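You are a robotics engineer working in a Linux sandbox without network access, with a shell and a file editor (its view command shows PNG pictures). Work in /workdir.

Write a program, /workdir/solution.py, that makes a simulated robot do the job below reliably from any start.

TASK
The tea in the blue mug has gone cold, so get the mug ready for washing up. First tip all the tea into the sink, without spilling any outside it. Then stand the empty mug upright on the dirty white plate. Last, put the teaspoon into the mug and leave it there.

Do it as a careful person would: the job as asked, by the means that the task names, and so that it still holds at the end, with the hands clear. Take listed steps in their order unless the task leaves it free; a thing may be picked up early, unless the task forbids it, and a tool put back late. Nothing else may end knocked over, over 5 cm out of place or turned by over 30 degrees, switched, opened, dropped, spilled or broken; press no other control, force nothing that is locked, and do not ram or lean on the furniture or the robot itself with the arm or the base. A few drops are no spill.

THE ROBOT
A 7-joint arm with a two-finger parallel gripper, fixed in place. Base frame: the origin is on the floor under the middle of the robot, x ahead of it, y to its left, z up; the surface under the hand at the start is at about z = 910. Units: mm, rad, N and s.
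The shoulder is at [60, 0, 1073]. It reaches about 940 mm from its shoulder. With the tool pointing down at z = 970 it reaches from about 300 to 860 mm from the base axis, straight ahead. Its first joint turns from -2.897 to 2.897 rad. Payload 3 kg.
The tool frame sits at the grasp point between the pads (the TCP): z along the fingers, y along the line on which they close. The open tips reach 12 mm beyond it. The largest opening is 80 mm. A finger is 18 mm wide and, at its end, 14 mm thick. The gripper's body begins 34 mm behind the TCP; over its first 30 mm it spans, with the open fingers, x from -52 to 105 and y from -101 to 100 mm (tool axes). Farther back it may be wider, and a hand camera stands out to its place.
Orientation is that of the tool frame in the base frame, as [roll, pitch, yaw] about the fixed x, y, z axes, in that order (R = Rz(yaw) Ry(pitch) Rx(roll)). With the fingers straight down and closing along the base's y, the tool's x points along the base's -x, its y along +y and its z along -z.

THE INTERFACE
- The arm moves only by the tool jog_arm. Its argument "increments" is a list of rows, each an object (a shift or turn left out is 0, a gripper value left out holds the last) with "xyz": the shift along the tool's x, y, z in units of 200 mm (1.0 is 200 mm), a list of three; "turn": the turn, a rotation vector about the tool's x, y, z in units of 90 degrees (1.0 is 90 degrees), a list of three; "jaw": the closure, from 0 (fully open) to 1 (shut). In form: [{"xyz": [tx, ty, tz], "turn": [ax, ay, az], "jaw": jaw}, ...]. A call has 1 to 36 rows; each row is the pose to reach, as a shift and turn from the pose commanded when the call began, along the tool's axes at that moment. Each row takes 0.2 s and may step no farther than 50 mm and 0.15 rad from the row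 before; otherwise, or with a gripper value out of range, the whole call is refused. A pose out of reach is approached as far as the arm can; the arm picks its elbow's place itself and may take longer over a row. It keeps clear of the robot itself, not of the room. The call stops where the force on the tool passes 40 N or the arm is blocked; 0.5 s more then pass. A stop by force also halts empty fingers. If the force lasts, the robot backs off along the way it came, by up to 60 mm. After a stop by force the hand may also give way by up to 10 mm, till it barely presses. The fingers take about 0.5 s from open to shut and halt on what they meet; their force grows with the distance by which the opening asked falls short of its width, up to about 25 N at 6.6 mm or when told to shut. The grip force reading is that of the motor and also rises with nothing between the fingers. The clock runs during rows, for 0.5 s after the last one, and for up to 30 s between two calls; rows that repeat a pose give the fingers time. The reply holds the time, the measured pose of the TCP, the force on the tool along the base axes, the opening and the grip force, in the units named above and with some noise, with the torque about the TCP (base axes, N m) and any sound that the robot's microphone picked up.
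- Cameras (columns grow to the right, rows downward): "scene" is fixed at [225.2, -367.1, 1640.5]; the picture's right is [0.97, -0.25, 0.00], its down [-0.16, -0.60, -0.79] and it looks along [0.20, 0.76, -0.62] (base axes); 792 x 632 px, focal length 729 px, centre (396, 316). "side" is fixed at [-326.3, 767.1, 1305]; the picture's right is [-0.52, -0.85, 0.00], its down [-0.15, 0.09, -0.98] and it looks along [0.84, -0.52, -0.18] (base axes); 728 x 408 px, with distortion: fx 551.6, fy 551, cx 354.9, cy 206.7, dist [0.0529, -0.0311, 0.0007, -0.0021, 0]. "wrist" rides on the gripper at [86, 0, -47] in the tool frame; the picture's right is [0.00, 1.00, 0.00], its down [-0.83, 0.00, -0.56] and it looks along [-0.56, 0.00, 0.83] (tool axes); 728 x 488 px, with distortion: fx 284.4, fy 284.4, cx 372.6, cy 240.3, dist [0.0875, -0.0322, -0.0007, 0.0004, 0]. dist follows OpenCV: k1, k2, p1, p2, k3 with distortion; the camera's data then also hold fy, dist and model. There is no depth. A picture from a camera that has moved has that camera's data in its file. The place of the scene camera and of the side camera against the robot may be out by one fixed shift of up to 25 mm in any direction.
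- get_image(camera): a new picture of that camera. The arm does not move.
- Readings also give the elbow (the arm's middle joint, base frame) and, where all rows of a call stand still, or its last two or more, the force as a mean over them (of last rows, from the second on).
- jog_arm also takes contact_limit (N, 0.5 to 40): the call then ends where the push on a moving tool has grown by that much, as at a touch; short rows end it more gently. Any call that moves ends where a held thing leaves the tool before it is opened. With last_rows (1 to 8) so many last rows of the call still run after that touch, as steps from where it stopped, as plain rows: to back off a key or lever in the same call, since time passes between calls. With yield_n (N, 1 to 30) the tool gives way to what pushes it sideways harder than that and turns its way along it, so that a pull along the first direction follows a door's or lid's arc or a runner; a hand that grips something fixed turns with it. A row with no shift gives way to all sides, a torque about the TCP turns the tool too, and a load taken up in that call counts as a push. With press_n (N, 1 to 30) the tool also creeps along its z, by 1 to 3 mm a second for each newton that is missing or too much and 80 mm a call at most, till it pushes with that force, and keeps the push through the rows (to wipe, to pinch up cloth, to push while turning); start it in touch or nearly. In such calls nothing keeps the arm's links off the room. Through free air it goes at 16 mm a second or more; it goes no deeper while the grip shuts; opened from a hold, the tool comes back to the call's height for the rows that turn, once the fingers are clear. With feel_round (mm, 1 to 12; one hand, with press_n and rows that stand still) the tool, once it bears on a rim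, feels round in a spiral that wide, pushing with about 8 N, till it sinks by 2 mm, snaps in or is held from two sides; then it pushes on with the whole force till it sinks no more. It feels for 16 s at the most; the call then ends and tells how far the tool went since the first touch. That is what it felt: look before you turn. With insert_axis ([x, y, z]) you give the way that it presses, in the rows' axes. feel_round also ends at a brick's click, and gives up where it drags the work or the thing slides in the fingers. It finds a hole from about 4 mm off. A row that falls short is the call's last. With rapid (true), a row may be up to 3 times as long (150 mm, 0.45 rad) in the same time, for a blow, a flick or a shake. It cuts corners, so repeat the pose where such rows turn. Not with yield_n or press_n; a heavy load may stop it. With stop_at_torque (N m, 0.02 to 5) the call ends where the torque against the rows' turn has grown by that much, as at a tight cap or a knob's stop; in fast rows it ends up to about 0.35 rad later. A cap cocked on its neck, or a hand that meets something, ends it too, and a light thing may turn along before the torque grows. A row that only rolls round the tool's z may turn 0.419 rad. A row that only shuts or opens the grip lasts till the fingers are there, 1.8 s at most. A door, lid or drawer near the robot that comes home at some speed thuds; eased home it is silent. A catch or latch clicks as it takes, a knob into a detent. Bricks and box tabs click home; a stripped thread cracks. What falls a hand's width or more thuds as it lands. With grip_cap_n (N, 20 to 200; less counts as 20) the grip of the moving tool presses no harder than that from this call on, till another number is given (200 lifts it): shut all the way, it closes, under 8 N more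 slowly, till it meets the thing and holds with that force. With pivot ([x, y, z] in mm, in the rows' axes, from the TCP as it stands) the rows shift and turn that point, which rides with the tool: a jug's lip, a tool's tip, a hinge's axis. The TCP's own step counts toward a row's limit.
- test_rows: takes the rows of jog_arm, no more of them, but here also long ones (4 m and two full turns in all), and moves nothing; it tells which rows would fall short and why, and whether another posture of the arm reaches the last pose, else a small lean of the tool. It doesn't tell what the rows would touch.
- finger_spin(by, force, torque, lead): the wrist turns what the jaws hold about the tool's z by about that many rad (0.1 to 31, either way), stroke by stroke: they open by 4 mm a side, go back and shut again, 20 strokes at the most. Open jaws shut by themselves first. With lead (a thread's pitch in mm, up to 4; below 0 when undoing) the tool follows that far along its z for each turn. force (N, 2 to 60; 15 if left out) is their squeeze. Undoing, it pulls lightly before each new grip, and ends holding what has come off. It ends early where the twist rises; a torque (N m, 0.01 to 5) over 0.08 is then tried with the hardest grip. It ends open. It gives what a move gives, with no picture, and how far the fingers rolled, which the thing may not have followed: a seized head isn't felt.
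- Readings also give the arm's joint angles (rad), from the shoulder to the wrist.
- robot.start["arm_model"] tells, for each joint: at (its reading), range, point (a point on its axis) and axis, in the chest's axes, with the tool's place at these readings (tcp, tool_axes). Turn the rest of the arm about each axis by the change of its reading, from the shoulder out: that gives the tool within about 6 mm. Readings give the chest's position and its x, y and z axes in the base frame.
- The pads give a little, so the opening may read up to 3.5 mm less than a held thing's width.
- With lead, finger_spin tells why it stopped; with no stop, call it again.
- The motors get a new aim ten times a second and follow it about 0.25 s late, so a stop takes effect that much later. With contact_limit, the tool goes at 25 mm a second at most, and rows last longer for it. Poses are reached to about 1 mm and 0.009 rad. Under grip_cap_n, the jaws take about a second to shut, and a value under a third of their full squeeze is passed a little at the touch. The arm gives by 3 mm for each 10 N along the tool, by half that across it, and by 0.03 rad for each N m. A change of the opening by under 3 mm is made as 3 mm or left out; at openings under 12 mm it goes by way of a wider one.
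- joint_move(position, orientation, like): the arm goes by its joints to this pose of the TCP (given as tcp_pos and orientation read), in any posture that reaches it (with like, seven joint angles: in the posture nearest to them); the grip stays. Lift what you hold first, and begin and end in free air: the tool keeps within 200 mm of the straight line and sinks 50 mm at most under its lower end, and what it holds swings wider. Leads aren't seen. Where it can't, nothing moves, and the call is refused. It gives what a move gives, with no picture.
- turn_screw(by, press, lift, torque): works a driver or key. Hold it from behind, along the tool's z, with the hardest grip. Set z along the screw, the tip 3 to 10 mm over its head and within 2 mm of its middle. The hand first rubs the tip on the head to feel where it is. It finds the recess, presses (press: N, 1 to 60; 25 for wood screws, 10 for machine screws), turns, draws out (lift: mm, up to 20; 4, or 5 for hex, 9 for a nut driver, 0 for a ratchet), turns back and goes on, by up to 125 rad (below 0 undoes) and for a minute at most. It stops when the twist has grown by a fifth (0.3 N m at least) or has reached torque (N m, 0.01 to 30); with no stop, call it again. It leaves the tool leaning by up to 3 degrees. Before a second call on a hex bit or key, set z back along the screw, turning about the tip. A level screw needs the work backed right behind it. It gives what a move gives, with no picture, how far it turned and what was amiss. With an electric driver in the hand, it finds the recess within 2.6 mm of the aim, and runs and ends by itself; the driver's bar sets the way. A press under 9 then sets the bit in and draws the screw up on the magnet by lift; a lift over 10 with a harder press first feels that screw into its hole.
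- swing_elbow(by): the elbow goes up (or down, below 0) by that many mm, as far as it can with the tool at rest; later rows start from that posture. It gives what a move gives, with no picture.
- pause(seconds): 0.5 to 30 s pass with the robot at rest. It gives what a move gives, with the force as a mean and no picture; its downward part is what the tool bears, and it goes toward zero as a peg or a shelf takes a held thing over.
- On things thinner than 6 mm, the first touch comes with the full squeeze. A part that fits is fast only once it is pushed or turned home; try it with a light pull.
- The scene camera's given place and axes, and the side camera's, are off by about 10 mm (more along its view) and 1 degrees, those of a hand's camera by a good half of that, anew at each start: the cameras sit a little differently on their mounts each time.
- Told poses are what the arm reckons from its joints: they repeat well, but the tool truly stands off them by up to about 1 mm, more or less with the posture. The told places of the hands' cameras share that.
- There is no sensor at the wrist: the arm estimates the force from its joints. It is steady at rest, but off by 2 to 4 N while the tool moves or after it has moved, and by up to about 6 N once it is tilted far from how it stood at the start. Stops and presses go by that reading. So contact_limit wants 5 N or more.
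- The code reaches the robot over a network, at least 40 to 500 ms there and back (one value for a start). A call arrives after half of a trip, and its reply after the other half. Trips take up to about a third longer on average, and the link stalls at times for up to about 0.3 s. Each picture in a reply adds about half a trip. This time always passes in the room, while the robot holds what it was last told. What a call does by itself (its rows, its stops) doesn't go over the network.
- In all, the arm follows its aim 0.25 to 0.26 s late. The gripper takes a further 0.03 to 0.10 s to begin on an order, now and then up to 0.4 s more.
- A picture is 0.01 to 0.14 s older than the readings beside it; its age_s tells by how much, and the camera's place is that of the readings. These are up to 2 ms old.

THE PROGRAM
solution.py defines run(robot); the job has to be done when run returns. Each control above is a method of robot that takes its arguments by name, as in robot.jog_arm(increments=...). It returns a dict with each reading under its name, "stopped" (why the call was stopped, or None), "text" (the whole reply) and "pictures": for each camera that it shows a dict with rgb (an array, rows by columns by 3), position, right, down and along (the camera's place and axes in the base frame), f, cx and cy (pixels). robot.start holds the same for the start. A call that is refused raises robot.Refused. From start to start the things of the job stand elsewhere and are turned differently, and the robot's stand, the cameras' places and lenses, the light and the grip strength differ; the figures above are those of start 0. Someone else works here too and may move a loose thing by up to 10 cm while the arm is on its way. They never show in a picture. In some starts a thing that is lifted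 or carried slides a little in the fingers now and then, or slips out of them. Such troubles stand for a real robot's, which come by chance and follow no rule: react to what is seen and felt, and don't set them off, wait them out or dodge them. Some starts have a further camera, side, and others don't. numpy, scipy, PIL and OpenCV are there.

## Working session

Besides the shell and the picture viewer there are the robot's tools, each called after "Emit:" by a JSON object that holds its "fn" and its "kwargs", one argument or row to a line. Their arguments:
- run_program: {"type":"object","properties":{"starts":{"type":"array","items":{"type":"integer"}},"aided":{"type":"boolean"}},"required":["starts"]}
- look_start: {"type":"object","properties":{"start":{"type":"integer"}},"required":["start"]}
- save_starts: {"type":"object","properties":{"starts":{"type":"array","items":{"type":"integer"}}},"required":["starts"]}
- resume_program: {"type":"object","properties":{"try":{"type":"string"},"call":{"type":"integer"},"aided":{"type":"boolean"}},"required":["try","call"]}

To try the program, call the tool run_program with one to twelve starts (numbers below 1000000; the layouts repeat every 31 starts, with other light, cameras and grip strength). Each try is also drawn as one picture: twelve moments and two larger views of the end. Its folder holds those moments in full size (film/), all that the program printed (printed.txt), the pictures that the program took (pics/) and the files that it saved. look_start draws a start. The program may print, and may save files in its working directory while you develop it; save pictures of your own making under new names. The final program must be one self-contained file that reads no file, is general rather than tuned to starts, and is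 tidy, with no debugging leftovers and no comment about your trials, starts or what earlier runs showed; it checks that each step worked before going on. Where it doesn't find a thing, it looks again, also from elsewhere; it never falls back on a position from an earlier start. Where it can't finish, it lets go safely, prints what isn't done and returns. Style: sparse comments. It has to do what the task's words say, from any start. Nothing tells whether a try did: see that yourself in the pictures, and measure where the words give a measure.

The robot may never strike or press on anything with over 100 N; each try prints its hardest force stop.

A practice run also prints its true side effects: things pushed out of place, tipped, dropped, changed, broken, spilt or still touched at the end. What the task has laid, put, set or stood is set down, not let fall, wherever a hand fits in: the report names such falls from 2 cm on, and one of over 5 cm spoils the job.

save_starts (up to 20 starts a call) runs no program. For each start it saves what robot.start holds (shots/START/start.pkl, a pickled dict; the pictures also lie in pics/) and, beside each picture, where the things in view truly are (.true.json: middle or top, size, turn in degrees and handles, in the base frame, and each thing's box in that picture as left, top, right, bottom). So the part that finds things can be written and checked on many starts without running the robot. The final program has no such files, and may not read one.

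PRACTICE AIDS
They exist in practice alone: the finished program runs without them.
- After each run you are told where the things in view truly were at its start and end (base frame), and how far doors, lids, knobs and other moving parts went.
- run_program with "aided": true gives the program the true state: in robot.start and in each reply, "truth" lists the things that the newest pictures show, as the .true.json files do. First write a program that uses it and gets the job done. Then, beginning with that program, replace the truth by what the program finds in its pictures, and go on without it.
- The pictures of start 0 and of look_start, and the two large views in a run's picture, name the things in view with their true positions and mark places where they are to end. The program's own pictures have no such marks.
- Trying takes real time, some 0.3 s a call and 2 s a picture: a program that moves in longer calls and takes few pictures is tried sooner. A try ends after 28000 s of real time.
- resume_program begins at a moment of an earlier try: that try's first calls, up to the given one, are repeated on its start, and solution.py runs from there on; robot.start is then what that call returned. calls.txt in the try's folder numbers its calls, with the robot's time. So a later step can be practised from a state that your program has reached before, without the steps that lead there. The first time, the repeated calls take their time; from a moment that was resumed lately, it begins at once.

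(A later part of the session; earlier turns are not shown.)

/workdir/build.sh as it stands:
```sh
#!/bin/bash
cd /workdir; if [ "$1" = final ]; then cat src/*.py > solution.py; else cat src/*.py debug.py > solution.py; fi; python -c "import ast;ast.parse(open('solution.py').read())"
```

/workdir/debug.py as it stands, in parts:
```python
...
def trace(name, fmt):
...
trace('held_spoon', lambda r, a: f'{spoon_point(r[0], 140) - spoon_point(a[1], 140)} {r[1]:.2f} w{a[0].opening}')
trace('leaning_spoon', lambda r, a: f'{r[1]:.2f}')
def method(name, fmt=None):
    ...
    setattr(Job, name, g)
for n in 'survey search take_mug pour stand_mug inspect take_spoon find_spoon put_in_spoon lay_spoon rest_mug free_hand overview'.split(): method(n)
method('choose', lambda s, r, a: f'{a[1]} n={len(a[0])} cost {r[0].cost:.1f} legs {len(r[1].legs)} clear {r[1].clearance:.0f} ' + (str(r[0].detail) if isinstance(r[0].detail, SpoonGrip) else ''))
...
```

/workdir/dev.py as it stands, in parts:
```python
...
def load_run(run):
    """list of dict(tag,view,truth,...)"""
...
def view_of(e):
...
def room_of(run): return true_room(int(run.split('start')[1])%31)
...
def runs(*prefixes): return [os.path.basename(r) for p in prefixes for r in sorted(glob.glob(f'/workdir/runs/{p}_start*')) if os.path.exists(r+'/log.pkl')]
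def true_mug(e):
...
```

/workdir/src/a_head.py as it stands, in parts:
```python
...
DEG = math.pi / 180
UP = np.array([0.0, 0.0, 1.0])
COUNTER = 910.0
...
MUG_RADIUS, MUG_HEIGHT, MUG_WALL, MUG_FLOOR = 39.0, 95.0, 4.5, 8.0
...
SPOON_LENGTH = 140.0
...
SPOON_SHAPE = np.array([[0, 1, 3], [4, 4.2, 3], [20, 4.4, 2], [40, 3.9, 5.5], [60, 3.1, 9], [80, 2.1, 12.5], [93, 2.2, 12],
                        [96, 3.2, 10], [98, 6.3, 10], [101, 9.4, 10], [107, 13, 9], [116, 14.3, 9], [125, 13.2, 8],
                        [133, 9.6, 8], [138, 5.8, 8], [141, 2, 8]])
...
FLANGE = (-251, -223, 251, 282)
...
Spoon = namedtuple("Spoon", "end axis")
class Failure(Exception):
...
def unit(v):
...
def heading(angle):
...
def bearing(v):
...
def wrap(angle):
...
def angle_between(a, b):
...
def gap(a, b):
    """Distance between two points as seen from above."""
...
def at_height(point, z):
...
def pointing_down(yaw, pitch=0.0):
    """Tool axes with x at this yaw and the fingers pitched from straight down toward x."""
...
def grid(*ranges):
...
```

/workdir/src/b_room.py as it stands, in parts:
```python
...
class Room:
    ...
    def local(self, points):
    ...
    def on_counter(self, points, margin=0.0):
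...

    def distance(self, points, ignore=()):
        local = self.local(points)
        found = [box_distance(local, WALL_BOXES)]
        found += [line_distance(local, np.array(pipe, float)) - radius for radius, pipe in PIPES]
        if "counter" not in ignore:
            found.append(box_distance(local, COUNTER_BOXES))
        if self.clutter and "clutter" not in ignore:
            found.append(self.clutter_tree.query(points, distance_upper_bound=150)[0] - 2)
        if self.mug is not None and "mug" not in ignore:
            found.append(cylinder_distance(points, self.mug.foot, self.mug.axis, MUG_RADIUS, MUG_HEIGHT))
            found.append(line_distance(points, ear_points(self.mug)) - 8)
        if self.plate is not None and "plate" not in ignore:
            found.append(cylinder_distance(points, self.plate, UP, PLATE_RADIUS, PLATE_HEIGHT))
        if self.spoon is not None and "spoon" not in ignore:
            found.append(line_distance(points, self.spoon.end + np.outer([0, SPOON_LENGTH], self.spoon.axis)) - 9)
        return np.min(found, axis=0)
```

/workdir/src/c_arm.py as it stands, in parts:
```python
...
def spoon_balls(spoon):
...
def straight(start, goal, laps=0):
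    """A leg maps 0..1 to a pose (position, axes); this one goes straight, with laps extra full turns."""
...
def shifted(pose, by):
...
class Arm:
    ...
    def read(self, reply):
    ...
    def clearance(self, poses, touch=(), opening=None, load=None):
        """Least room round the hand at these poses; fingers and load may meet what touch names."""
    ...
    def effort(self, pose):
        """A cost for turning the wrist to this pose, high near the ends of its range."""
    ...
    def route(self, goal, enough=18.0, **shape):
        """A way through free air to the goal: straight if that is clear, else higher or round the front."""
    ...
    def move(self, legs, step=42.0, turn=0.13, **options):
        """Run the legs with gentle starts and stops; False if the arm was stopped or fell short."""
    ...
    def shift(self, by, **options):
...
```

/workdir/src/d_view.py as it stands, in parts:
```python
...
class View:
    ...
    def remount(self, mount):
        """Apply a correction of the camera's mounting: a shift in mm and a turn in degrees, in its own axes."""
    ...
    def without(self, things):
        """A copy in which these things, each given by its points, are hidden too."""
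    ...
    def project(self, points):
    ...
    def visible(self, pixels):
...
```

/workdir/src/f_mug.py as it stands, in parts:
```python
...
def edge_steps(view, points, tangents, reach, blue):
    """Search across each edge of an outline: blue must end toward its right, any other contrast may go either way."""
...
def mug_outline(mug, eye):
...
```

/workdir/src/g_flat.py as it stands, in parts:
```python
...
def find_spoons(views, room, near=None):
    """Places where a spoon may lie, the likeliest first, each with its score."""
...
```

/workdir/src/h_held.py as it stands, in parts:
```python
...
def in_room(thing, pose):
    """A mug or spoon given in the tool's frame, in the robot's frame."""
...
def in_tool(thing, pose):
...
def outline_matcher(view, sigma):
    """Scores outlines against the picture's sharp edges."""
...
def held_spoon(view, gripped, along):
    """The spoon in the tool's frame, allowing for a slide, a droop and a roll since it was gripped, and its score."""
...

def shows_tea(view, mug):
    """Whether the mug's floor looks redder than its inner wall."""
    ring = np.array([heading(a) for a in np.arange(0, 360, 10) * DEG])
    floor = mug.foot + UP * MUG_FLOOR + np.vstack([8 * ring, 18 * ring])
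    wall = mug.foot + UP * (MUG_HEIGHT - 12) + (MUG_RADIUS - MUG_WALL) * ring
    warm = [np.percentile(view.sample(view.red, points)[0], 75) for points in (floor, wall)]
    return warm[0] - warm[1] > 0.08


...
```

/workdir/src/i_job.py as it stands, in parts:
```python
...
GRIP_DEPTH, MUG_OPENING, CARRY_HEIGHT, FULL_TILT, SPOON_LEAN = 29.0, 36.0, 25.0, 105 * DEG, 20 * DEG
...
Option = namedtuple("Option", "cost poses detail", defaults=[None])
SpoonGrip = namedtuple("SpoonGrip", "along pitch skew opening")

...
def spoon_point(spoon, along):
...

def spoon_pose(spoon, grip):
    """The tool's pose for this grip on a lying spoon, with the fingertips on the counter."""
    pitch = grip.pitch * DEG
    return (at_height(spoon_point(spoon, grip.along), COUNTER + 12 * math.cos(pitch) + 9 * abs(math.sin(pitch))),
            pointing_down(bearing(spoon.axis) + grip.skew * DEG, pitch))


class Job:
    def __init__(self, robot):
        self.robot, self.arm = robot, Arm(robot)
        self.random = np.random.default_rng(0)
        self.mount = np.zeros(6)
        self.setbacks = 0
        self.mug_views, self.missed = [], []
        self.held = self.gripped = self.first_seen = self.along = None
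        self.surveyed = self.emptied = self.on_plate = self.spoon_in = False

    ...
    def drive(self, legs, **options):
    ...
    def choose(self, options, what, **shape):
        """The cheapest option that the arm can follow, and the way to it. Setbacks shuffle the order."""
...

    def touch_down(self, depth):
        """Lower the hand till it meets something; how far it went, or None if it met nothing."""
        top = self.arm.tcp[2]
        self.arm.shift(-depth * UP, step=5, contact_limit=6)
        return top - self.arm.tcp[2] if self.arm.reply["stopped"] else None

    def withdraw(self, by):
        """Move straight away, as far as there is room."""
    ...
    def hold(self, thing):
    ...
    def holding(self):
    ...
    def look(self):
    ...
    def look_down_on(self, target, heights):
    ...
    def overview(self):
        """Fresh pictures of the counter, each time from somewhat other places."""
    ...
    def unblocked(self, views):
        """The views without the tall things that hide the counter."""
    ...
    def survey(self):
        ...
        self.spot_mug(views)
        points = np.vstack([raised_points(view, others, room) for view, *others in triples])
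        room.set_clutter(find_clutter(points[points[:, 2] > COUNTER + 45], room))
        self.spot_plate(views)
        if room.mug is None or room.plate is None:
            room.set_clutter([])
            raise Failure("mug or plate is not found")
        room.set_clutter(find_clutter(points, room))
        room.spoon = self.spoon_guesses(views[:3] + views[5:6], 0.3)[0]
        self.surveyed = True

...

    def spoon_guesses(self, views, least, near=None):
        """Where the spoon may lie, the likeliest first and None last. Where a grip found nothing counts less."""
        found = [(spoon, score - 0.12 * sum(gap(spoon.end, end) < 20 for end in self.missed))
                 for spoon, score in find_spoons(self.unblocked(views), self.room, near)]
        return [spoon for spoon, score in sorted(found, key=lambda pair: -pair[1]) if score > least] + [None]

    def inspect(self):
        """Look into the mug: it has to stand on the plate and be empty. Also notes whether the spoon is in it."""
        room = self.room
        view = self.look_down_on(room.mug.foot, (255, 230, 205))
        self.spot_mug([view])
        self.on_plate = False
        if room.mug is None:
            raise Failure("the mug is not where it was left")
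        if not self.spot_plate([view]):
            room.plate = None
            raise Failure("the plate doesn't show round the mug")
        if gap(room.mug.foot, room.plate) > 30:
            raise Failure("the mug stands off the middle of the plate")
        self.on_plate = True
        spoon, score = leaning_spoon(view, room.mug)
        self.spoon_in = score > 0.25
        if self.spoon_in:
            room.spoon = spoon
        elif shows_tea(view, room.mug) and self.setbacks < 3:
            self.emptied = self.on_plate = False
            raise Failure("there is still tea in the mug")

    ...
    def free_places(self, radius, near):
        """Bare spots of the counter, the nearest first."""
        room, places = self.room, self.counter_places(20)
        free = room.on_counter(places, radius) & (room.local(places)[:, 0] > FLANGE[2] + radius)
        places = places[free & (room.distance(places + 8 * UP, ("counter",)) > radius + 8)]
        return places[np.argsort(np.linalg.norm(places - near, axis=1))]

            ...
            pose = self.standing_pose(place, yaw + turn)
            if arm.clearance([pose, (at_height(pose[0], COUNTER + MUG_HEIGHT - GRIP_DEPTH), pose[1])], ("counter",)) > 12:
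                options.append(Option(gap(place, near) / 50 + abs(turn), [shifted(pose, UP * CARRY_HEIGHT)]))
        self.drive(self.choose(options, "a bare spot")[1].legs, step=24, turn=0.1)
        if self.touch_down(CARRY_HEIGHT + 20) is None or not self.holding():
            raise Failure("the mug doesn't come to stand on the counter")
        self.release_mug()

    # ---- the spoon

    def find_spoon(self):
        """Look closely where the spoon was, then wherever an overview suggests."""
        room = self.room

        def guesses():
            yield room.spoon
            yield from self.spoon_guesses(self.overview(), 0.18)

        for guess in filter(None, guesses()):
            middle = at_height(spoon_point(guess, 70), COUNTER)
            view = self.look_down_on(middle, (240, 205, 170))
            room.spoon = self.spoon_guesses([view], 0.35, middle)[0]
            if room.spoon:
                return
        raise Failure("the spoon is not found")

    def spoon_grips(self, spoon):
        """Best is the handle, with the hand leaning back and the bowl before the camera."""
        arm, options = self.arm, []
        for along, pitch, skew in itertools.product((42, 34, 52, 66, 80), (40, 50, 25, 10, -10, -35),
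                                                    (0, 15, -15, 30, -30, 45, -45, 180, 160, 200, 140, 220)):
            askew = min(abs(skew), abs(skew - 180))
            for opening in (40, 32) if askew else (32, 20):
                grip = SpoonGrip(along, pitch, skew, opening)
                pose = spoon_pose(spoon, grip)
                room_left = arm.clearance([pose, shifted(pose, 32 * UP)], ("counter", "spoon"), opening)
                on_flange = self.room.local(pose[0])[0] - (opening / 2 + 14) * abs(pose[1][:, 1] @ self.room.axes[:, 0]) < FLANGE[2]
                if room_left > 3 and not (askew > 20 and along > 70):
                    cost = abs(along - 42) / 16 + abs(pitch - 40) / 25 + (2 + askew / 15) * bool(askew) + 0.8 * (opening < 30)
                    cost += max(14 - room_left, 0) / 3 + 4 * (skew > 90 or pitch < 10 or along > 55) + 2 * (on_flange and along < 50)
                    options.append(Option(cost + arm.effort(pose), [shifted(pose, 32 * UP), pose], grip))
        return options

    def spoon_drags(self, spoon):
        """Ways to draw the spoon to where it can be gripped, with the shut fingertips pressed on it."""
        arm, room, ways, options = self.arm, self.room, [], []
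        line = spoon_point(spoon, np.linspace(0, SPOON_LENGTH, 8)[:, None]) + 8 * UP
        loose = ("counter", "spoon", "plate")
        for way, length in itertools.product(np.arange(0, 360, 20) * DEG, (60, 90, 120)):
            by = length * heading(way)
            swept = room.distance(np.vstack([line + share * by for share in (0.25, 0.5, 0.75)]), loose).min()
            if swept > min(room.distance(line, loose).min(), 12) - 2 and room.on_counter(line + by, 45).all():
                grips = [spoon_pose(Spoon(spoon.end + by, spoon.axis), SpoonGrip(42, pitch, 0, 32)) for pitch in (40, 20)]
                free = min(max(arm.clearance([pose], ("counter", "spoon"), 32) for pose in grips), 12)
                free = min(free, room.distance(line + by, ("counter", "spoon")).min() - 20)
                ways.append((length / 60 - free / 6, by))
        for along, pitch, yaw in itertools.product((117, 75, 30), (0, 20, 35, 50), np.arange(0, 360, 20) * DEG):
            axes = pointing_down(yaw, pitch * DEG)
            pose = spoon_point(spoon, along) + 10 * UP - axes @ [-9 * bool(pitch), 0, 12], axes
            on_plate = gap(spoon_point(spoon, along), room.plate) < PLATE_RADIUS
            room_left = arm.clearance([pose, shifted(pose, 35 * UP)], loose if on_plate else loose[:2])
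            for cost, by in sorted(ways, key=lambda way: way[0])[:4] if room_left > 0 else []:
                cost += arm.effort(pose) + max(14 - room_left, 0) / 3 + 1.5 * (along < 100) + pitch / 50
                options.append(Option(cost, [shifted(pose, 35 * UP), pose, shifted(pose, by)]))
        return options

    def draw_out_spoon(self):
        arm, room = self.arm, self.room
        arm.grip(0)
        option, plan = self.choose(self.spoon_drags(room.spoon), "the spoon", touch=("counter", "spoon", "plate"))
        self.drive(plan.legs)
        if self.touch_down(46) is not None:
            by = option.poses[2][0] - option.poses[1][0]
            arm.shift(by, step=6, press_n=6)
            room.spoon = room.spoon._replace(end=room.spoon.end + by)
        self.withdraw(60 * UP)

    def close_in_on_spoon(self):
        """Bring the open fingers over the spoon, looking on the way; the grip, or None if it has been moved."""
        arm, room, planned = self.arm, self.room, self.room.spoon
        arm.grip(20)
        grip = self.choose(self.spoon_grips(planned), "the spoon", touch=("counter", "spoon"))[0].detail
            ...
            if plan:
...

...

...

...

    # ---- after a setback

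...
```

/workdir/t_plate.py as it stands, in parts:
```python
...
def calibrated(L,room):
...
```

View /workdir/v/pic.png

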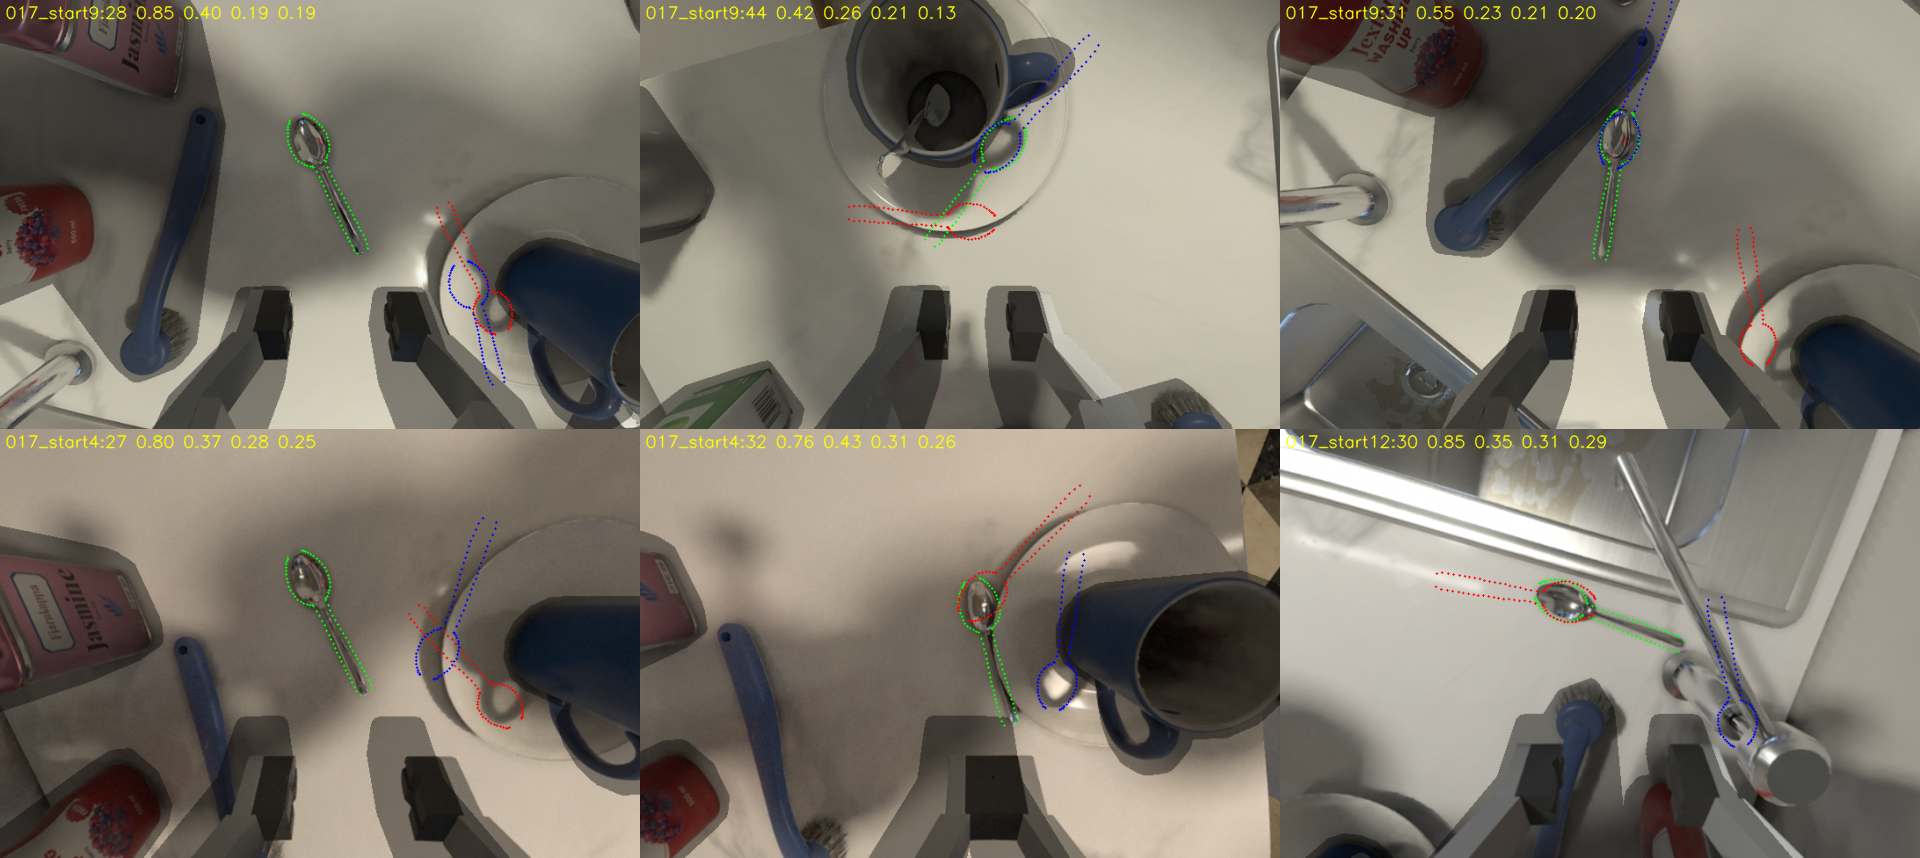

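```bash
cd /workdir && python - <<'E'
p='src/i_job.py'; s=open(p).read()
s=s.replace('SpoonGrip = namedtuple("SpoonGrip", "along pitch skew opening")','SpoonGrip = namedtuple("SpoonGrip", "along pitch opening")')
s=s.replace('''def spoon_pose(spoon, grip):
    """The tool's pose for this grip on a lying spoon, with the fingertips on the counter."""
    pitch = grip.pitch * DEG
    return (at_height(spoon_point(spoon, grip.along), COUNTER + 12 * math.cos(pitch) + 9 * abs(math.sin(pitch))),
            pointing_down(bearing(spoon.axis) + grip.skew * DEG, pitch))
''','''def spoon_line(spoon):
    return spoon_point(spoon, np.linspace(0, SPOON_LENGTH, 8)[:, None]) + 8 * UP


def spoon_pose(spoon, grip):
    """The tool's pose for this grip on a lying spoon, with the fingertips on what it lies on."""
    pitch = grip.pitch * DEG
    return (spoon_point(spoon, grip.along) + UP * (12 * math.cos(pitch) + 9 * math.sin(pitch)),
            pointing_down(bearing(spoon.axis), pitch))
''')
s=s.replace('''    def spoon_guesses(self, views, least, near=None):
        """Where the spoon may lie, the likeliest first and None last. Where a grip found nothing counts less."""
        found = [(spoon, score - 0.12 * sum(gap(spoon.end, end) < 20 for end in self.missed))
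                 for spoon, score in find_spoons(self.unblocked(views), self.room, near)]
        return [spoon for spoon, score in sorted(found, key=lambda pair: -pair[1]) if score > least] + [None]
''','''    def sight_spoon(self, views, least, near=None):
        """Where the spoon may lie, the likeliest first and None last. Where it was sought in vain counts less."""
        found = [Sighting(spoon, score - 0.12 * sum(gap(spoon.end, end) < 20 for end in self.missed))
                 for spoon, score in find_spoons(self.unblocked(views), self.room, near)]
        return sorted((one for one in found if one.score > least), key=lambda one: -one.score) + [Sighting(None, 0)]
''')
s=s.replace('SpoonGrip = namedtuple','Sighting = namedtuple("Sighting", "spoon score")\nSpoonGrip = namedtuple')
s=s.replace('room.spoon = self.spoon_guesses(views[:3] + views[5:6], 0.3)[0]','room.spoon = self.sight_spoon(views[:3] + views[5:6], 0.3)[0].spoon')
s=s.replace('''        self.spoon_in = score > 0.25
''','''        self.spoon_in = self.along is not None and score > 0.3
''')
s=s.replace('''    def touch_down(self, depth):''','''    def touch_down(self, depth, step=5):''').replace('self.arm.shift(-depth * UP, step=5, contact_limit=6)','self.arm.shift(-depth * UP, step=step, contact_limit=6)')
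i=s.index('    # ---- the spoon'); j=s.index('    # ---- after a setback')
s=s[:i]+'''    # ---- the spoon

    def find_spoon(self):
        """Look closely where the spoon was, then wherever an overview suggests."""
        room, best = self.room, Sighting(None, 0)

        def guesses():
            yield room.spoon
            yield from (one.spoon for one in self.sight_spoon(self.overview(), 0.18))

        for guess in filter(None, guesses()):
            middle = at_height(spoon_point(guess, 70), COUNTER)
            seen = self.sight_spoon([self.look_down_on(middle, (240, 205, 170))], 0.33, middle)[0]
            best = max(best, seen, key=lambda one: one.score)
            if best.score > 0.46:
                break
        room.spoon = best.spoon
        if room.spoon is None:
            raise Failure("the spoon is not found")

    def spoon_grips(self, spoon):
        """Grips on the handle, with the hand leaning back and the bowl before the camera."""
        arm, options = self.arm, []
        for grip in map(SpoonGrip._make, itertools.product((42, 34, 26, 50), (40, 50, 25, 12), (32, 22))):
            pose = spoon_pose(spoon, grip)
            room_left = arm.clearance([pose, shifted(pose, 32 * UP)], ("counter", "spoon"), grip.opening)
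            if room_left > 6 and self.room.on_bare_counter(pose[0], grip.opening / 2 + 14):
                cost = abs(grip.along - 42) / 16 + abs(grip.pitch - 40) / 25 + 0.8 * (grip.opening < 30) + max(14 - room_left, 0) / 3
                options.append(Option(cost + arm.effort(pose), [shifted(pose, 32 * UP), pose], grip))
        return options

    def drags(self, spoon):
        """Shifts that bring the spoon into the open, each with its cost, the best first."""
        room, line, found = self.room, spoon_line(spoon), []
        loose = ("counter", "spoon", "plate")
        for way, length in itertools.product(np.arange(0, 360, 20) * DEG, (60, 90, 120)):
            by = length * heading(way)
            swept = np.vstack([line + share * by for share in (0.25, 0.5, 0.75)])
            if all(room.distance(swept, ignore).min() > min(room.distance(line, ignore).min(), 12) - 2 for ignore in (loose, loose[:2])) \\
                    and room.on_counter(line + by, 45).all():
                grips = [spoon_pose(Spoon(spoon.end + by, spoon.axis), SpoonGrip(42, pitch, 32)) for pitch in (40, 20)]
                free = min(max(self.arm.clearance([pose], loose[:2], 32) for pose in grips), 14,
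                           room.distance(line + by, loose[:2]).min() - 15, 14 * room.on_bare_counter(grips[0][0], 36))
                found.append((length / 60 - free / 4, by))
        return sorted(found, key=lambda pair: pair[0])

    def draw_out_spoon(self):
        """Press the shut fingertips on the spoon, best in its bowl, and draw it to where it can be gripped."""
        arm, room, options = self.arm, self.room, []
        arm.grip(0)
        drags = self.drags(room.spoon)[:3]
        for along, pitch, yaw in itertools.product((114, 70, 25), (0, 20, 35, 50), np.arange(0, 360, 20) * DEG):
            axes = pointing_down(yaw, pitch * DEG)
            pose = spoon_point(room.spoon, along) + 10 * UP - axes @ [-9 * bool(pitch), 0, 12], axes
            room_left = arm.clearance([pose, shifted(pose, 35 * UP)], ("counter", "spoon"))
            for cost, by in drags if room_left > 0 else []:
                cost += arm.effort(pose) + max(14 - room_left, 0) / 3 + 1.5 * (along < 100) + pitch / 50
                options.append(Option(cost, [shifted(pose, 35 * UP), pose, shifted(pose, by)], by))
        option, plan = self.choose(options, "the spoon", touch=("counter", "spoon"))
        self.drive(plan.legs)
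        self.missed.append(room.spoon.end)
        if self.touch_down(46, step=3) is not None:
            arm.shift(option.detail, step=6, press_n=6)
            room.spoon = room.spoon._replace(end=room.spoon.end + option.detail)

    def close_in_on_spoon(self):
        """Bring the open fingers over the spoon, looking on the way; the grip, or None if it lies elsewhere now."""
        arm, room, planned = self.arm, self.room, self.room.spoon
        arm.grip(22)
        try:
            grip = self.choose(self.spoon_grips(planned), "the spoon", touch=("counter", "spoon"))[0].detail
        except Failure:
            return self.draw_out_spoon()
        arm.grip(grip.opening)
        for rise in (90, 32):
            plan = arm.route(shifted(spoon_pose(room.spoon, grip), rise * UP))
            if plan:
                self.drive(plan.legs)
                seen = self.sight_spoon([self.look()], 0.3, spoon_point(planned, 70))[0].spoon
                if seen is None:
                    self.missed.append(planned.end)
                    return None
                room.spoon = seen
                if gap(seen.end, planned.end) > 14 or angle_between(seen.axis, planned.axis) > 8 * DEG:
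                    return None
        return plan and grip

    def take_spoon(self):
        arm, room = self.arm, self.room
        for _ in range(4):
            self.find_spoon()
            grip = self.close_in_on_spoon()
            if grip:
                break
            self.withdraw(60 * UP)
        else:
            raise Failure("the spoon can't be gripped where it lies")
        self.drive([straight(arm.pose, shifted(spoon_pose(room.spoon, grip), 18 * UP))], step=10)
        lowered = self.touch_down(26)
        if lowered is None or lowered < 11:
            raise Failure("the fingers didn't reach the counter beside the spoon")
        arm.shift(UP)
        arm.grip(0)
        if not 0.6 < arm.width < 10:
            self.missed.append(room.spoon.end)
            raise Failure("the fingers didn't close on the spoon's handle")
        axis = unit(at_height(arm.axes[:, 0], 0))
        level = COUNTER + np.interp(grip.along, SPOON_SHAPE[:, 0], SPOON_SHAPE[:, 2])
        self.gripped, self.along = in_tool(Spoon(at_height(arm.tcp - grip.along * axis, level), axis), arm.pose), grip.along
        self.hold(self.gripped)
        room.spoon, self.missed = None, []
        self.withdraw(40 * UP)
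        self.follow_spoon(self.look())

    def follow_spoon(self, view):
        """Note how the spoon sits in the fingers now; True if its tip is about where it was."""
        if not self.holding():
            raise Failure("the spoon left the fingers")
        seen, score = held_spoon(view, self.gripped, self.along)
        if score < 0.2 or np.linalg.norm(spoon_point(seen, SPOON_LENGTH) - spoon_point(self.held, SPOON_LENGTH)) < 8:
            return True
        self.hold(seen)
        return False

    def insertions(self):
        """Poses with the spoon's tip over the mug's opening and at its floor."""
        arm, mug, options = self.arm, self.room.mug, []
        tip = spoon_point(self.held, SPOON_LENGTH)
        pitch = math.atan2(self.held.axis[2], self.held.axis[0]) + SPOON_LEAN - math.pi / 2
        for yaw in np.arange(0, 360, 15) * DEG:
            axes = pointing_down(yaw, pitch)
            top = mug.foot + UP * (MUG_HEIGHT + 25) - axes @ tip, axes
            low = mug.foot + 12 * heading(yaw) + UP * (MUG_FLOOR + 4) - axes @ tip, axes
            room_left = arm.clearance([top, low], ("mug", "plate", "counter"))
            if room_left > 4:
                options.append(Option(abs(wrap(yaw - bearing(-mug.foot))) + max(12 - room_left, 0) / 5, [top, low]))
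        return options

    def put_in_spoon(self):
        arm, room, mug = self.arm, self.room, self.room.mug
        for _ in range(5):
            option, plan = self.choose(self.insertions(), "the mug's opening", touch=("mug", "plate", "counter"))
            self.drive(plan.legs, step=36)
            view = self.look()
            if self.follow_spoon(view):
                break
        else:
            raise Failure("the spoon doesn't keep still in the fingers")
        if rim_is_gone(view.without([spoon_balls(in_room(self.held, arm.pose))[:, :3]]), mug):
            raise Failure("the mug is not where it was left")
        top, low = option.poses
        arm.move([straight(arm.pose, low)], step=8, contact_limit=7)
        if not self.holding() or arm.tcp[2] > low[0][2] + 30:
            self.withdraw(top[0] - arm.tcp)
            raise Failure("the spoon didn't go down into the mug")
        spoon = in_room(self.held, arm.pose)
        arm.grip(22)
        self.hold(None)
        self.withdraw(-60 * arm.axes[:, 2])
        room.spoon = Spoon(mug.foot + 55 * unit(at_height(-spoon.axis, 0)) + 135 * UP, spoon.axis)

    def lay_spoon(self):
        """Lay the held spoon on a bare spot."""
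        arm, room, options = self.arm, self.room, []
        grip = SpoonGrip(self.along, np.clip(bearing(self.held.axis[::2]) / DEG, 0, 55), 24)
        for place, yaw in itertools.product(self.free_places(15, arm.tcp)[:200:3], np.arange(0, 360, 30) * DEG):
            spoon = Spoon(place - 70 * heading(yaw), heading(yaw))
            line, pose = spoon_line(spoon), spoon_pose(spoon, grip)
            free = room.distance(line, ("counter",)).min()
            if free > 15 and room.on_counter(line, 30).all() and arm.clearance([pose], ("counter",), 24, np.empty((0, 4))) > 10:
                cost = gap(place, arm.tcp) / 100 + arm.effort(pose) + max(40 - free, 0) / 10
                options.append(Option(cost, [shifted(pose, 45 * UP)], spoon))
        option, plan = self.choose(options, "a bare spot")
        self.drive(plan.legs, step=30)
        if self.touch_down(55) is None:
            raise Failure("the spoon doesn't come to lie on the counter")
        arm.shift(UP)
        arm.grip(24)
        self.hold(None)
        room.spoon = option.detail
        self.withdraw(60 * UP)

'''+s[j:]
s=s.replace('''        free = room.on_counter(places, radius) & (room.local(places)[:, 0] > FLANGE[2] + radius)
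        places = places[free & (room.distance''','''        places = places[room.on_bare_counter(places, radius) & (room.distance''')
open(p,'w').write(s)
p='src/b_room.py'; s=open(p).read()
s=s.replace('''    def distance(self''','''    def on_bare_counter(self, points, margin):
        """On the counter, and off the sink's raised flange."""
        x, y = np.moveaxis(self.local(points)[..., :2], -1, 0)
        return self.on_counter(points, margin) & ((x > FLANGE[2] + margin) | (y < FLANGE[1] - margin))

    def distance(self''')
open(p,'w').write(s)
p='src/h_held.py'; s=open(p).read()
s=s.replace('''def shows_tea''','''def rim_is_gone(view, mug):
    """Whether a fair part of the mug's rim ought to be in sight and doesn't show."""
    points, tangents, _ = (part[:36] for part in mug_outline(mug, view.origin))
    _, _, steps, seen = edge_steps(view, points, tangents, 9, False)
    return seen.sum() > 9 and np.mean(steps[seen].max(1) > 0.8) < 0.45


def shows_tea''')
open(p,'w').write(s)
E
cat > t_rim.py <<'E'
from dev import *
from t_plate import calibrated
for r in runs('009','014','016','017','02?'):
    L=load_run(r); out=[]; mount=None
    for i,e in enumerate(L):
        if e['tag'] in('ins_top',) or e['tag'].startswith('put_in'):
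            if 'mount' not in e and mount is None: mount=calibrated(L,room_of(r))
            v=view_of(e).remount(e.get('mount',mount)); m=[true_mug(x) for x in L[:i] if true_mug(x)][-1]
            o=[]
            for d in ([0,0,0],[40,0,0],[0,40,0],[-50,-50,0],[80,0,0]):
                points, tangents, _ = (part[:36] for part in mug_outline(m._replace(foot=m.foot+d), v.origin))
                _, _, steps, seen = edge_steps(v, points, tangents, 9, False)
                o.append(f'{seen.sum()}:{np.mean(steps[seen].max(1)>0.8) if seen.any() else 0:.2f}')
            out.append(' '.join(o))
    if out: print(r,out)
E
python t_rim.py
```

```text
009_start2 ['24:0.88 36:0.78 29:0.48 0:0.00 36:0.81']
009_start5 ['23:1.00 36:0.17 28:0.54 0:0.00 36:0.50']
014_start10 ['22:0.86 36:0.75 25:0.36 0:0.00 36:0.61']
014_start14 ['16:0.75 29:0.34 19:0.42 0:0.00 36:0.50']
014_start15 ['22:0.86 36:0.47 28:0.39 0:0.00 36:0.69']
014_start7 ['4:0.50 19:0.58 0:0.00 0:0.00 36:0.56']
014_start9 ['0:0.00 13:0.15 17:0.18 0:0.00 19:0.05']
016_start16 ['31:0.90 36:0.61 36:0.42 9:0.67 36:0.61', '15:0.93 28:0.57 18:0.50 0:0.00 36:0.56']
017_start6 ['23:0.70 26:0.54 9:0.56 36:0.22 27:0.78']
017_start9 ['27:1.00 36:0.19 36:0.33 0:0.00 36:0.25', '30:1.00 36:0.39 36:0.44 5:0.80 36:0.39', '15:0.93 25:0.36 20:0.25 0:0.00 36:0.17']
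```

```bash
cd /workdir && python - <<'E'
p='src/h_held.py'; s=open(p).read()
i=s.index('def rim_is_gone'); j=s.index('def shows_tea')
s=s[:i]+'''def rim_match(view, mug):
    """How well the mug's rim shows within a few mm of its place, or None if too little of it is in sight."""
    out = np.array([heading(a) for a in np.arange(0, 360, 4) * DEG])
    rim = mug.foot + UP * MUG_HEIGHT + (MUG_RADIUS - 2) * out
    seen = view.visible(view.project(rim))
    if seen.sum() < 25:
        return None
    shifts = grid(np.arange(-5, 5.1, 0.5), np.arange(-5, 5.1, 0.5), [0]).reshape(-1, 1, 3)
    return outline_matcher(view, 1.5)(rim[seen] + shifts, np.cross(UP, out[seen])).max()


'''+s[j:]
open(p,'w').write(s)
s=open('t_rim.py').read()
i=s.index('                points, tangents'); j=s.index('            out.append')
s=s[:i]+"                x=rim_match(v,m._replace(foot=m.foot+d)); o.append('-' if x is None else f'{x:.2f}')\n"+s[j:]
open('t_rim.py','w').write(s)
E
python t_rim.py
```

```text
009_start2 ['0.39 0.05 0.14 - 0.07']
009_start5 ['0.64 -0.04 0.19 - 0.09']
014_start10 ['0.38 0.22 0.13 - 0.01']
014_start14 ['0.32 -0.06 0.27 - -0.00']
014_start15 ['0.34 0.17 0.12 - 0.11']
014_start7 ['- -0.16 - - 0.03']
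014_start9 ['- 0.00 -0.05 - 0.08']
016_start16 ['0.44 -0.11 0.04 0.27 0.01', '0.29 -0.07 0.26 - 0.08']
017_start6 ['0.15 0.07 -0.03 -0.05 0.20']
017_start9 ['0.67 0.02 -0.07 - 0.09', '0.65 0.12 0.02 - 0.19', '0.54 0.07 0.12 - 0.10']
```

```bash
cd /workdir && python - <<'E'
p='src/i_job.py'; s=open(p).read()
s=s.replace('''        if rim_is_gone(view.without([spoon_balls(in_room(self.held, arm.pose))[:, :3]]), mug):
            raise Failure("the mug is not where it was left")
''','''        match = rim_match(view.without(spoon_hulls(in_room(self.held, arm.pose))), mug)
        if match is not None and match < 0.12 and not self.mug_doubted:
            self.mug_doubted = True
            raise Failure("the mug doesn't show where it was left")
''')
s=s.replace('''def spoon_line(spoon):''','''def spoon_hulls(spoon):
    corners = np.vstack([np.eye(3), -np.eye(3)])
    return [np.vstack([spoon_point(spoon, along) + radius * corners for along in ends]) for radius, ends in ((6, (0, 100)), (16, (108, 128)))]


def spoon_line(spoon):''')
s=s.replace('self.surveyed = self.emptied = self.on_plate = self.spoon_in = False','self.surveyed = self.emptied = self.on_plate = self.spoon_in = self.mug_doubted = False')
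open(p,'w').write(s)
s=open('debug.py').read()
s=s.replace("trace('leaning_spoon'","trace('rim_match', lambda r, a: f'{r}')\ntrace('leaning_spoon'").replace("lay_spoon rest_mug","lay_spoon draw_out_spoon rest_mug")
open('debug.py','w').write(s)
E
cat > tr.sh <<'E'
#!/bin/bash
# short digest of a run's trace
for r in "$@"; do for d in runs/${r}*; do echo "== $d"; grep -E "FAIL|choose the (spoon|mug n|plate)|touch_down|held_spoon|rim_match|leaning|draw_out|overview|rest_mug t|lay_spoon t|search t|fit_room" $d/trace.txt | grep -v "FAIL in choose" | sed -e 's/  */ /g' -e 's/SpoonGrip//; s/ [0-9]*s$//' | head -${N:-30} | cut -c1-130; done; done
E
chmod +x tr.sh; ./build.sh
```

```text
(no output)
```

Emit:
{"fn": "run_program", "kwargs": {
  "starts": [4,6,9,12,8,5],
  "aided": true
}}

```text
start 4: the program ran to its end; ended at 177 s after 82 calls; force stops 0; side effects: none; picture: runs/020_start4/film.png
truly, at the start (base frame, mm): mug middle [408.0, 377.0, 957.0], turned 45.0 degrees; sink bowl middle [257.0, 637.0, 752.0], turned -45.0 degrees; side plate middle [477.0, 146.0, 920.0], turned 85.0 degrees; teaspoon middle [651.0, 228.0, 917.0], turned -35.0 degrees; steel milk jug middle [720.0, -15.0, 965.0], turned -145.0 degrees; lid middle [832.0, 68.0, 1111.0], turned -40.0 degrees
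truly, at the end (base frame, mm): mug middle [470.0, 162.0, 964.0], turned 112.0 degrees; sink bowl middle [257.0, 637.0, 752.0], turned -45.0 degrees; side plate middle [477.0, 146.0, 920.0], turned 85.0 degrees; teaspoon middle [497.0, 152.0, 987.0], turned -166.0 degrees; steel milk jug middle [720.0, -15.0, 965.0], turned -145.0 degrees; lid middle [832.0, 68.0, 1111.0], turned -40.0 degrees; long life milk carton middle [832.0, 68.0, 1011.0], turned -40.0 degrees; dish brush middle [672.0, 389.0, 930.0], turned 135.0 degrees; lid middle [832.0, 322.0, 1017.0], turned -45.0 degrees
truly, parts that move: tap spout turns from 0 (shut) to 60 (open) degrees: 0 at the start, 0 to 0 on the way, 0 at the end; soap pump slides from 0 (shut) to 13 (open) mm: -0 at the start, -0 to -0 on the way, -0 at the end; tap lever turns from 0 (shut) to 40 (open) degrees: 0 at the start, 0 to 0 on the way, 0 at the end

start 6: the program ran to its end; ended at 187 s after 87 calls; force stops 0; side effects: none; picture: runs/020_start6/film.png
truly, at the start (base frame, mm): mug middle [162.0, -417.0, 957.0], turned -128.0 degrees; sink bowl middle [708.0, -257.0, 752.0], turned -135.0 degrees; side plate middle [226.0, -618.0, 920.0], turned -119.0 degrees; teaspoon middle [430.0, -519.0, 917.0], turned 129.0 degrees; tap spout middle [818.0, -367.0, 1182.0], turned to 0.0 degrees (shut 0.0, open 60.0)
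truly, at the end (base frame, mm): mug middle [233.0, -635.0, 964.0], turned -79.0 degrees; sink bowl middle [708.0, -257.0, 752.0], turned -135.0 degrees; side plate middle [226.0, -618.0, 920.0], turned -119.0 degrees; teaspoon middle [235.0, -635.0, 985.0], turned 104.0 degrees; lid middle [139.0, -832.0, 1111.0], turned -130.0 degrees; steel milk jug middle [0.0, -665.0, 965.0], turned 125.0 degrees; long life milk carton middle [139.0, -832.0, 1011.0], turned -130.0 degrees; lid middle [393.0, -832.0, 1017.0], turned -135.0 degrees; tea tin middle [393.0, -832.0, 966.0], turned -135.0 degrees; dish brush middle [460.0, -672.0, 930.0], turned 45.0 degrees
truly, parts that move: tap spout turns from 0 (shut) to 60 (open) degrees: 0 at the start, 0 to 0 on the way, 0 at the end; soap pump slides from 0 (shut) to 13 (open) mm: -0 at the start, -0 to -0 on the way, -0 at the end; tap lever turns from 0 (shut) to 40 (open) degrees: 0 at the start, 0 to 0 on the way, 0 at the end

start 9: the program ran to its end; ended at 235 s after 105 calls; force stops 0; side effects: none; picture: runs/020_start9/film.png
truly, at the start (base frame, mm): mug middle [221.0, 300.0, 957.0], turned 10.0 degrees; sink bowl middle [187.0, 708.0, 752.0], turned -45.0 degrees; side plate middle [401.0, 180.0, 920.0], turned 149.0 degrees; teaspoon middle [575.0, 310.0, 917.0], turned -5.0 degrees
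truly, at the end (base frame, mm): mug middle [392.0, 197.0, 964.0], turned 115.0 degrees; sink bowl middle [187.0, 708.0, 752.0], turned -45.0 degrees; side plate middle [401.0, 180.0, 920.0], turned 149.0 degrees; teaspoon middle [414.0, 190.0, 985.0], turned -152.0 degrees; steel milk jug middle [567.0, -27.0, 965.0], turned -145.0 degrees; lid middle [761.0, 138.0, 1111.0], turned -40.0 degrees; long life milk carton middle [761.0, 138.0, 1011.0], turned -40.0 degrees; dish brush middle [601.0, 459.0, 930.0], turned 135.0 degrees
truly, parts that move: tap spout turns from 0 (shut) to 60 (open) degrees: 0 at the start, 0 to 0 on the way, 0 at the end; soap pump slides from 0 (shut) to 13 (open) mm: -0 at the start, -0 to -0 on the way, -0 at the end; tap lever turns from 0 (shut) to 40 (open) degrees: 0 at the start, 0 to 0 on the way, 0 at the end
Setback: the mug slid in the fingers
Setback: the arm fell short

start 12: the program ran to its end; ended at 294 s after 121 calls; force stops 0; side effects: none; picture: runs/020_start12/film.png
truly, at the start (base frame, mm): mug middle [293.0, 297.0, 957.0], turned 132.0 degrees; sink bowl middle [186.0, 708.0, 752.0], turned -45.0 degrees; side plate middle [566.0, 247.0, 920.0], turned -148.0 degrees; teaspoon middle [472.0, 596.0, 917.0], turned -140.0 degrees; lid middle [761.0, 139.0, 1111.0], turned -40.0 degrees; steel milk jug middle [592.0, -2.0, 965.0], turned -145.0 degrees; long life milk carton middle [761.0, 139.0, 1011.0], turned -40.0 degrees
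truly, at the end (base frame, mm): mug middle [559.0, 261.0, 964.0], turned 110.0 degrees; sink bowl middle [186.0, 708.0, 752.0], turned -45.0 degrees; side plate middle [566.0, 247.0, 920.0], turned -148.0 degrees; teaspoon middle [577.0, 257.0, 985.0], turned -136.0 degrees; lid middle [761.0, 139.0, 1111.0], turned -40.0 degrees; long life milk carton middle [761.0, 139.0, 1011.0], turned -40.0 degrees; steel milk jug middle [592.0, -2.0, 965.0], turned -145.0 degrees; lid middle [761.0, 393.0, 1017.0], turned -45.0 degrees; tea tin middle [761.0, 393.0, 966.0], turned -45.0 degrees; dish brush middle [601.0, 460.0, 930.0], turned 135.0 degrees; washing-up liquid middle [669.0, 542.0, 1022.0], turned -35.0 degrees
truly, parts that move: tap spout turns from 0 (shut) to 60 (open) degrees: 0 at the start, 0 to 0 on the way, 0 at the end; soap pump slides from 0 (shut) to 13 (open) mm: -0 at the start, -0 to -0 on the way, -0 at the end; tap lever turns from 0 (shut) to 40 (open) degrees: 0 at the start, 0 to 0 on the way, 0 at the end
Setback: the arm fell short

start 8: the program ran to its end; ended at 202 s after 94 calls; force stops 0; side effects: none; picture: runs/020_start8/film.png
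truly, at the start (base frame, mm): mug middle [403.0, 212.0, 957.0], turned 179.0 degrees; sink bowl middle [293.0, 673.0, 752.0], turned -45.0 degrees; side plate middle [633.0, 168.0, 920.0], turned 45.0 degrees; teaspoon middle [612.0, 429.0, 917.0], turned -54.0 degrees; steel milk jug middle [747.0, -31.0, 965.0], turned -145.0 degrees; lid middle [867.0, 103.0, 1111.0], turned -40.0 degrees; long life milk carton middle [867.0, 103.0, 1011.0], turned -40.0 degrees
truly, at the end (base frame, mm): mug middle [651.0, 168.0, 964.0], turned 6.0 degrees; sink bowl middle [293.0, 673.0, 752.0], turned -45.0 degrees; side plate middle [633.0, 168.0, 920.0], turned 45.0 degrees; teaspoon middle [651.0, 167.0, 985.0], turned 178.0 degrees; lid middle [867.0, 103.0, 1111.0], turned -40.0 degrees; steel milk jug middle [747.0, -31.0, 965.0], turned -145.0 degrees; long life milk carton middle [867.0, 103.0, 1011.0], turned -40.0 degrees; lid middle [867.0, 358.0, 1017.0], turned -45.0 degrees; dish brush middle [707.0, 424.0, 930.0], turned 135.0 degrees; tea tin middle [867.0, 358.0, 966.0], turned -45.0 degrees; washing-up liquid middle [775.0, 506.0, 1022.0], turned -35.0 degrees
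truly, parts that move: tap spout turns from 0 (shut) to 60 (open) degrees: 0 at the start, 0 to 0 on the way, 0 at the end; soap pump slides from 0 (shut) to 13 (open) mm: -0 at the start, -0 to -0 on the way, -0 at the end; tap lever turns from 0 (shut) to 40 (open) degrees: 0 at the start, 0 to 0 on the way, 0 at the end

start 5: the program ran to its end; ended at 199 s after 83 calls; force stops 0; side effects: none; picture: runs/020_start5/film.png
truly, at the start (base frame, mm): mug middle [454.0, 353.0, 957.0], turned -60.0 degrees; sink bowl middle [257.0, 708.0, 752.0], turned -45.0 degrees; side plate middle [556.0, 170.0, 920.0], turned -132.0 degrees; teaspoon middle [651.0, 349.0, 917.0], turned -57.0 degrees; lid middle [832.0, 138.0, 1111.0], turned -40.0 degrees; dish brush middle [672.0, 459.0, 930.0], turned 135.0 degrees; soap pump middle [594.0, 630.0, 1037.0], slid to -0.0 (shut 0.0, open 13.0); lid middle [832.0, 393.0, 1017.0], turned -45.0 degrees; long life milk carton middle [832.0, 138.0, 1011.0], turned -40.0 degrees; washing-up liquid middle [740.0, 541.0, 1022.0], turned -35.0 degrees
truly, at the end (base frame, mm): mug middle [570.0, 164.0, 964.0], turned -20.0 degrees; sink bowl middle [257.0, 708.0, 752.0], turned -45.0 degrees; side plate middle [556.0, 170.0, 920.0], turned -132.0 degrees; teaspoon middle [571.0, 175.0, 985.0], turned -167.0 degrees; lid middle [832.0, 138.0, 1111.0], turned -40.0 degrees; steel milk jug middle [714.0, 2.0, 965.0], turned -145.0 degrees; long life milk carton middle [832.0, 138.0, 1011.0], turned -40.0 degrees; lid middle [832.0, 393.0, 1017.0], turned -45.0 degrees; dish brush middle [672.0, 459.0, 930.0], turned 135.0 degrees; tea tin middle [832.0, 393.0, 966.0], turned -45.0 degrees
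truly, parts that move: soap pump slides from 0 (shut) to 13 (open) mm: -0 at the start, -0 to -0 on the way, -0 at the end; tap spout turns from 0 (shut) to 60 (open) degrees: 0 at the start, 0 to 0 on the way, 0 at the end; tap lever turns from 0 (shut) to 40 (open) degrees: 0 at the start, 0 to 0 on the way, 0 at the end
```

```bash
cd /workdir && ./tr.sh 020_start9 020_start12 020_start6; grep -B12 -A6 "FAIL" runs/020_start9/trace.txt | head -60
```

```text
== runs/020_start9
1 fit_room [176.6 704.1 910. ] 0.76
9 fit_room [189.4 708.2 910. ] 0.79
9 choose the mug n=17 cost 0.4 legs 1 clear 20
14 FAIL in take_mug the mug slid in the fingers tcp [ 269.3 -259.2 90.4] w 4.8
14 rest_mug t 69.6
14 touch_down 25.0 z 989.3
15 choose the mug n=16 cost 0.3 legs 1 clear 20
27 choose the plate n=36 cost 0.9 legs 2 clear 14
32 touch_down 15.300000000000068 z 984.4
34 leaning_spoon 0.15
35 choose the spoon n=24 cost 1.1 legs 1 clear 28 (along=42, pitch=25, opening=32)
37 touch_down 17.5 z 925.2
38 held_spoon [3. 1.8 2.9] 0.33 w6.3
39 held_spoon [1.2 3.5 1.9] 0.35 w6.3
39 rim_match None
39 FAIL in inspect the arm fell short tcp [ 519. -231.5 152.3] w 22.5
40 leaning_spoon 0.51
== runs/020_start12
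1 fit_room [173.3 709.8 910. ] 0.58
9 fit_room [187.4 709.8 910. ] 0.82
9 choose the mug n=17 cost 0.6 legs 1 clear 20
19 choose the plate n=36 cost 0.4 legs 2 clear 14
24 touch_down 16.399999999999977 z 983.6
26 leaning_spoon 0.05
26 overview t 130.9
30 draw_out_spoon t 159.8
30 choose the spoon n=24 cost 1.3 legs 2 clear 12
30 touch_down 44.10000000000002 z 924.9
30 FAIL in take_spoon the arm fell short tcp [315.5 -33.8 64.9] w 0.0
31 leaning_spoon -0.00
32 draw_out_spoon t 202.2
32 choose the spoon n=246 cost -2.5 legs 1 clear 22
32 touch_down 34.60000000000002 z 933.0
33 overview t 218.0
37 choose the spoon n=6 cost 1.2 legs 2 clear 16 (along=42, pitch=12, opening=32)
39 touch_down 17.699999999999932 z 924.1
40 held_spoon [ 2.3 -0. -1.8] 0.42 w6.6
41 held_spoon [ 2.9 -0. -5.2] 0.46 w6.6
41 rim_match None
42 leaning_spoon 0.52
== runs/020_start6
1 fit_room [ 716.3 -265.3 910. ] 0.69
9 fit_room [ 709.2 -258.3 910. ] 0.83
9 choose the mug n=17 cost 0.5 legs 1 clear 20
21 choose the plate n=36 cost 0.7 legs 2 clear 14
26 touch_down 16.399999999999977 z 983.7
28 leaning_spoon 0.12
29 choose the spoon n=12 cost 1.4 legs 1 clear 26 (along=42, pitch=25, opening=32)
31 touch_down 17.90000000000009 z 924.8
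32 held_spoon [ 2.2 0. -5.2] 0.27 w6.5
33 held_spoon [ 3. -0. 2.9] 0.33 w6.5
33 rim_match 0.625712597560509
34 leaning_spoon 0.46
9     find_plate [401.3 181.3 910. ] 0.93
9     find_spoons [575.6 310.2 910. ] -6 0.74; [566.7 496.8 910. ] 150 0.18;
9 take_mug t 33.9
9    choose the mug n=17 cost 0.4 legs 1 clear 20  0s
10     standing_mug [203.9 299.3 910. ] 0.87
10     standing_mug [203.9 299.4 910. ] 0.87
11     standing_mug [204.  299.6 910. ] 0.86
11     standing_mug [204.  299.6 910. ] 0.86
11     fit_mount [204.2 298.7 910. ] [-3.4  2.2  0.   0.4  0.3  0.4] 0.90
12     held_mug [ 0.3  0.1 -0.7] [-0.  -0.1] 0.91 w35.9
13     held_mug [-1.2  3.1  1.5] [-0.1 -2.7] 0.87 w4.4
14     held_mug [ 1.7  4.3 15.6] [-2.1 -3.1] 0.91 w4.8
14  FAIL in take_mug the mug slid in the fingers tcp [ 269.3 -259.2   90.4] w 4.8
14 free_hand t 69.6
14 rest_mug t 69.6
14    choose a bare spot n=172 cost 0.6 legs 1 clear 24  0s
14    touch_down 25.0 z 989.3 10s
15     standing_mug [228.7 302.  910. ] 0.83
15     standing_mug [228.7 301.9 910. ] 0.83
--
35     find_spoons [574.9 311.6 910. ] -6 0.91; [540.6 486.9 910. ] 114 0.20;
35    choose the spoon n=24 cost 1.1 legs 1 clear 28 SpoonGrip(along=42, pitch=25, opening=32) 0s
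36     find_spoons [575.6 311.6 910. ] -3 0.84; [573.8 494.  910. ] 153 0.24;
37     find_spoons [575.6 311.6 910. ] -3 0.70; [572.5 407.8 910. ] -120 0.16;
37    touch_down 17.5 z 925.2 5s
38     held_spoon [3.  1.8 2.9] 0.33 w6.3
38 put_in_spoon t 204.8
38    choose the mug's opening n=22 cost 0.1 legs 2 clear 21  0s
39     held_spoon [1.2 3.5 1.9] 0.35 w6.3
39     rim_match None
39 inspect t 226.3
39    choose a view from above n=61 cost 0.0 legs 1 clear 25  0s
39  FAIL in inspect the arm fell short tcp [ 519.  -231.5  152.3] w 22.5
39 free_hand t 228.2
39 inspect t 228.2
39    choose a view from above n=61 cost 0.0 legs 1 clear 25  0s
40     standing_mug [399.3 181.4 916. ] 0.97
40     find_plate [401.5 180.  910. ] 0.95
40     leaning_spoon 0.51
```

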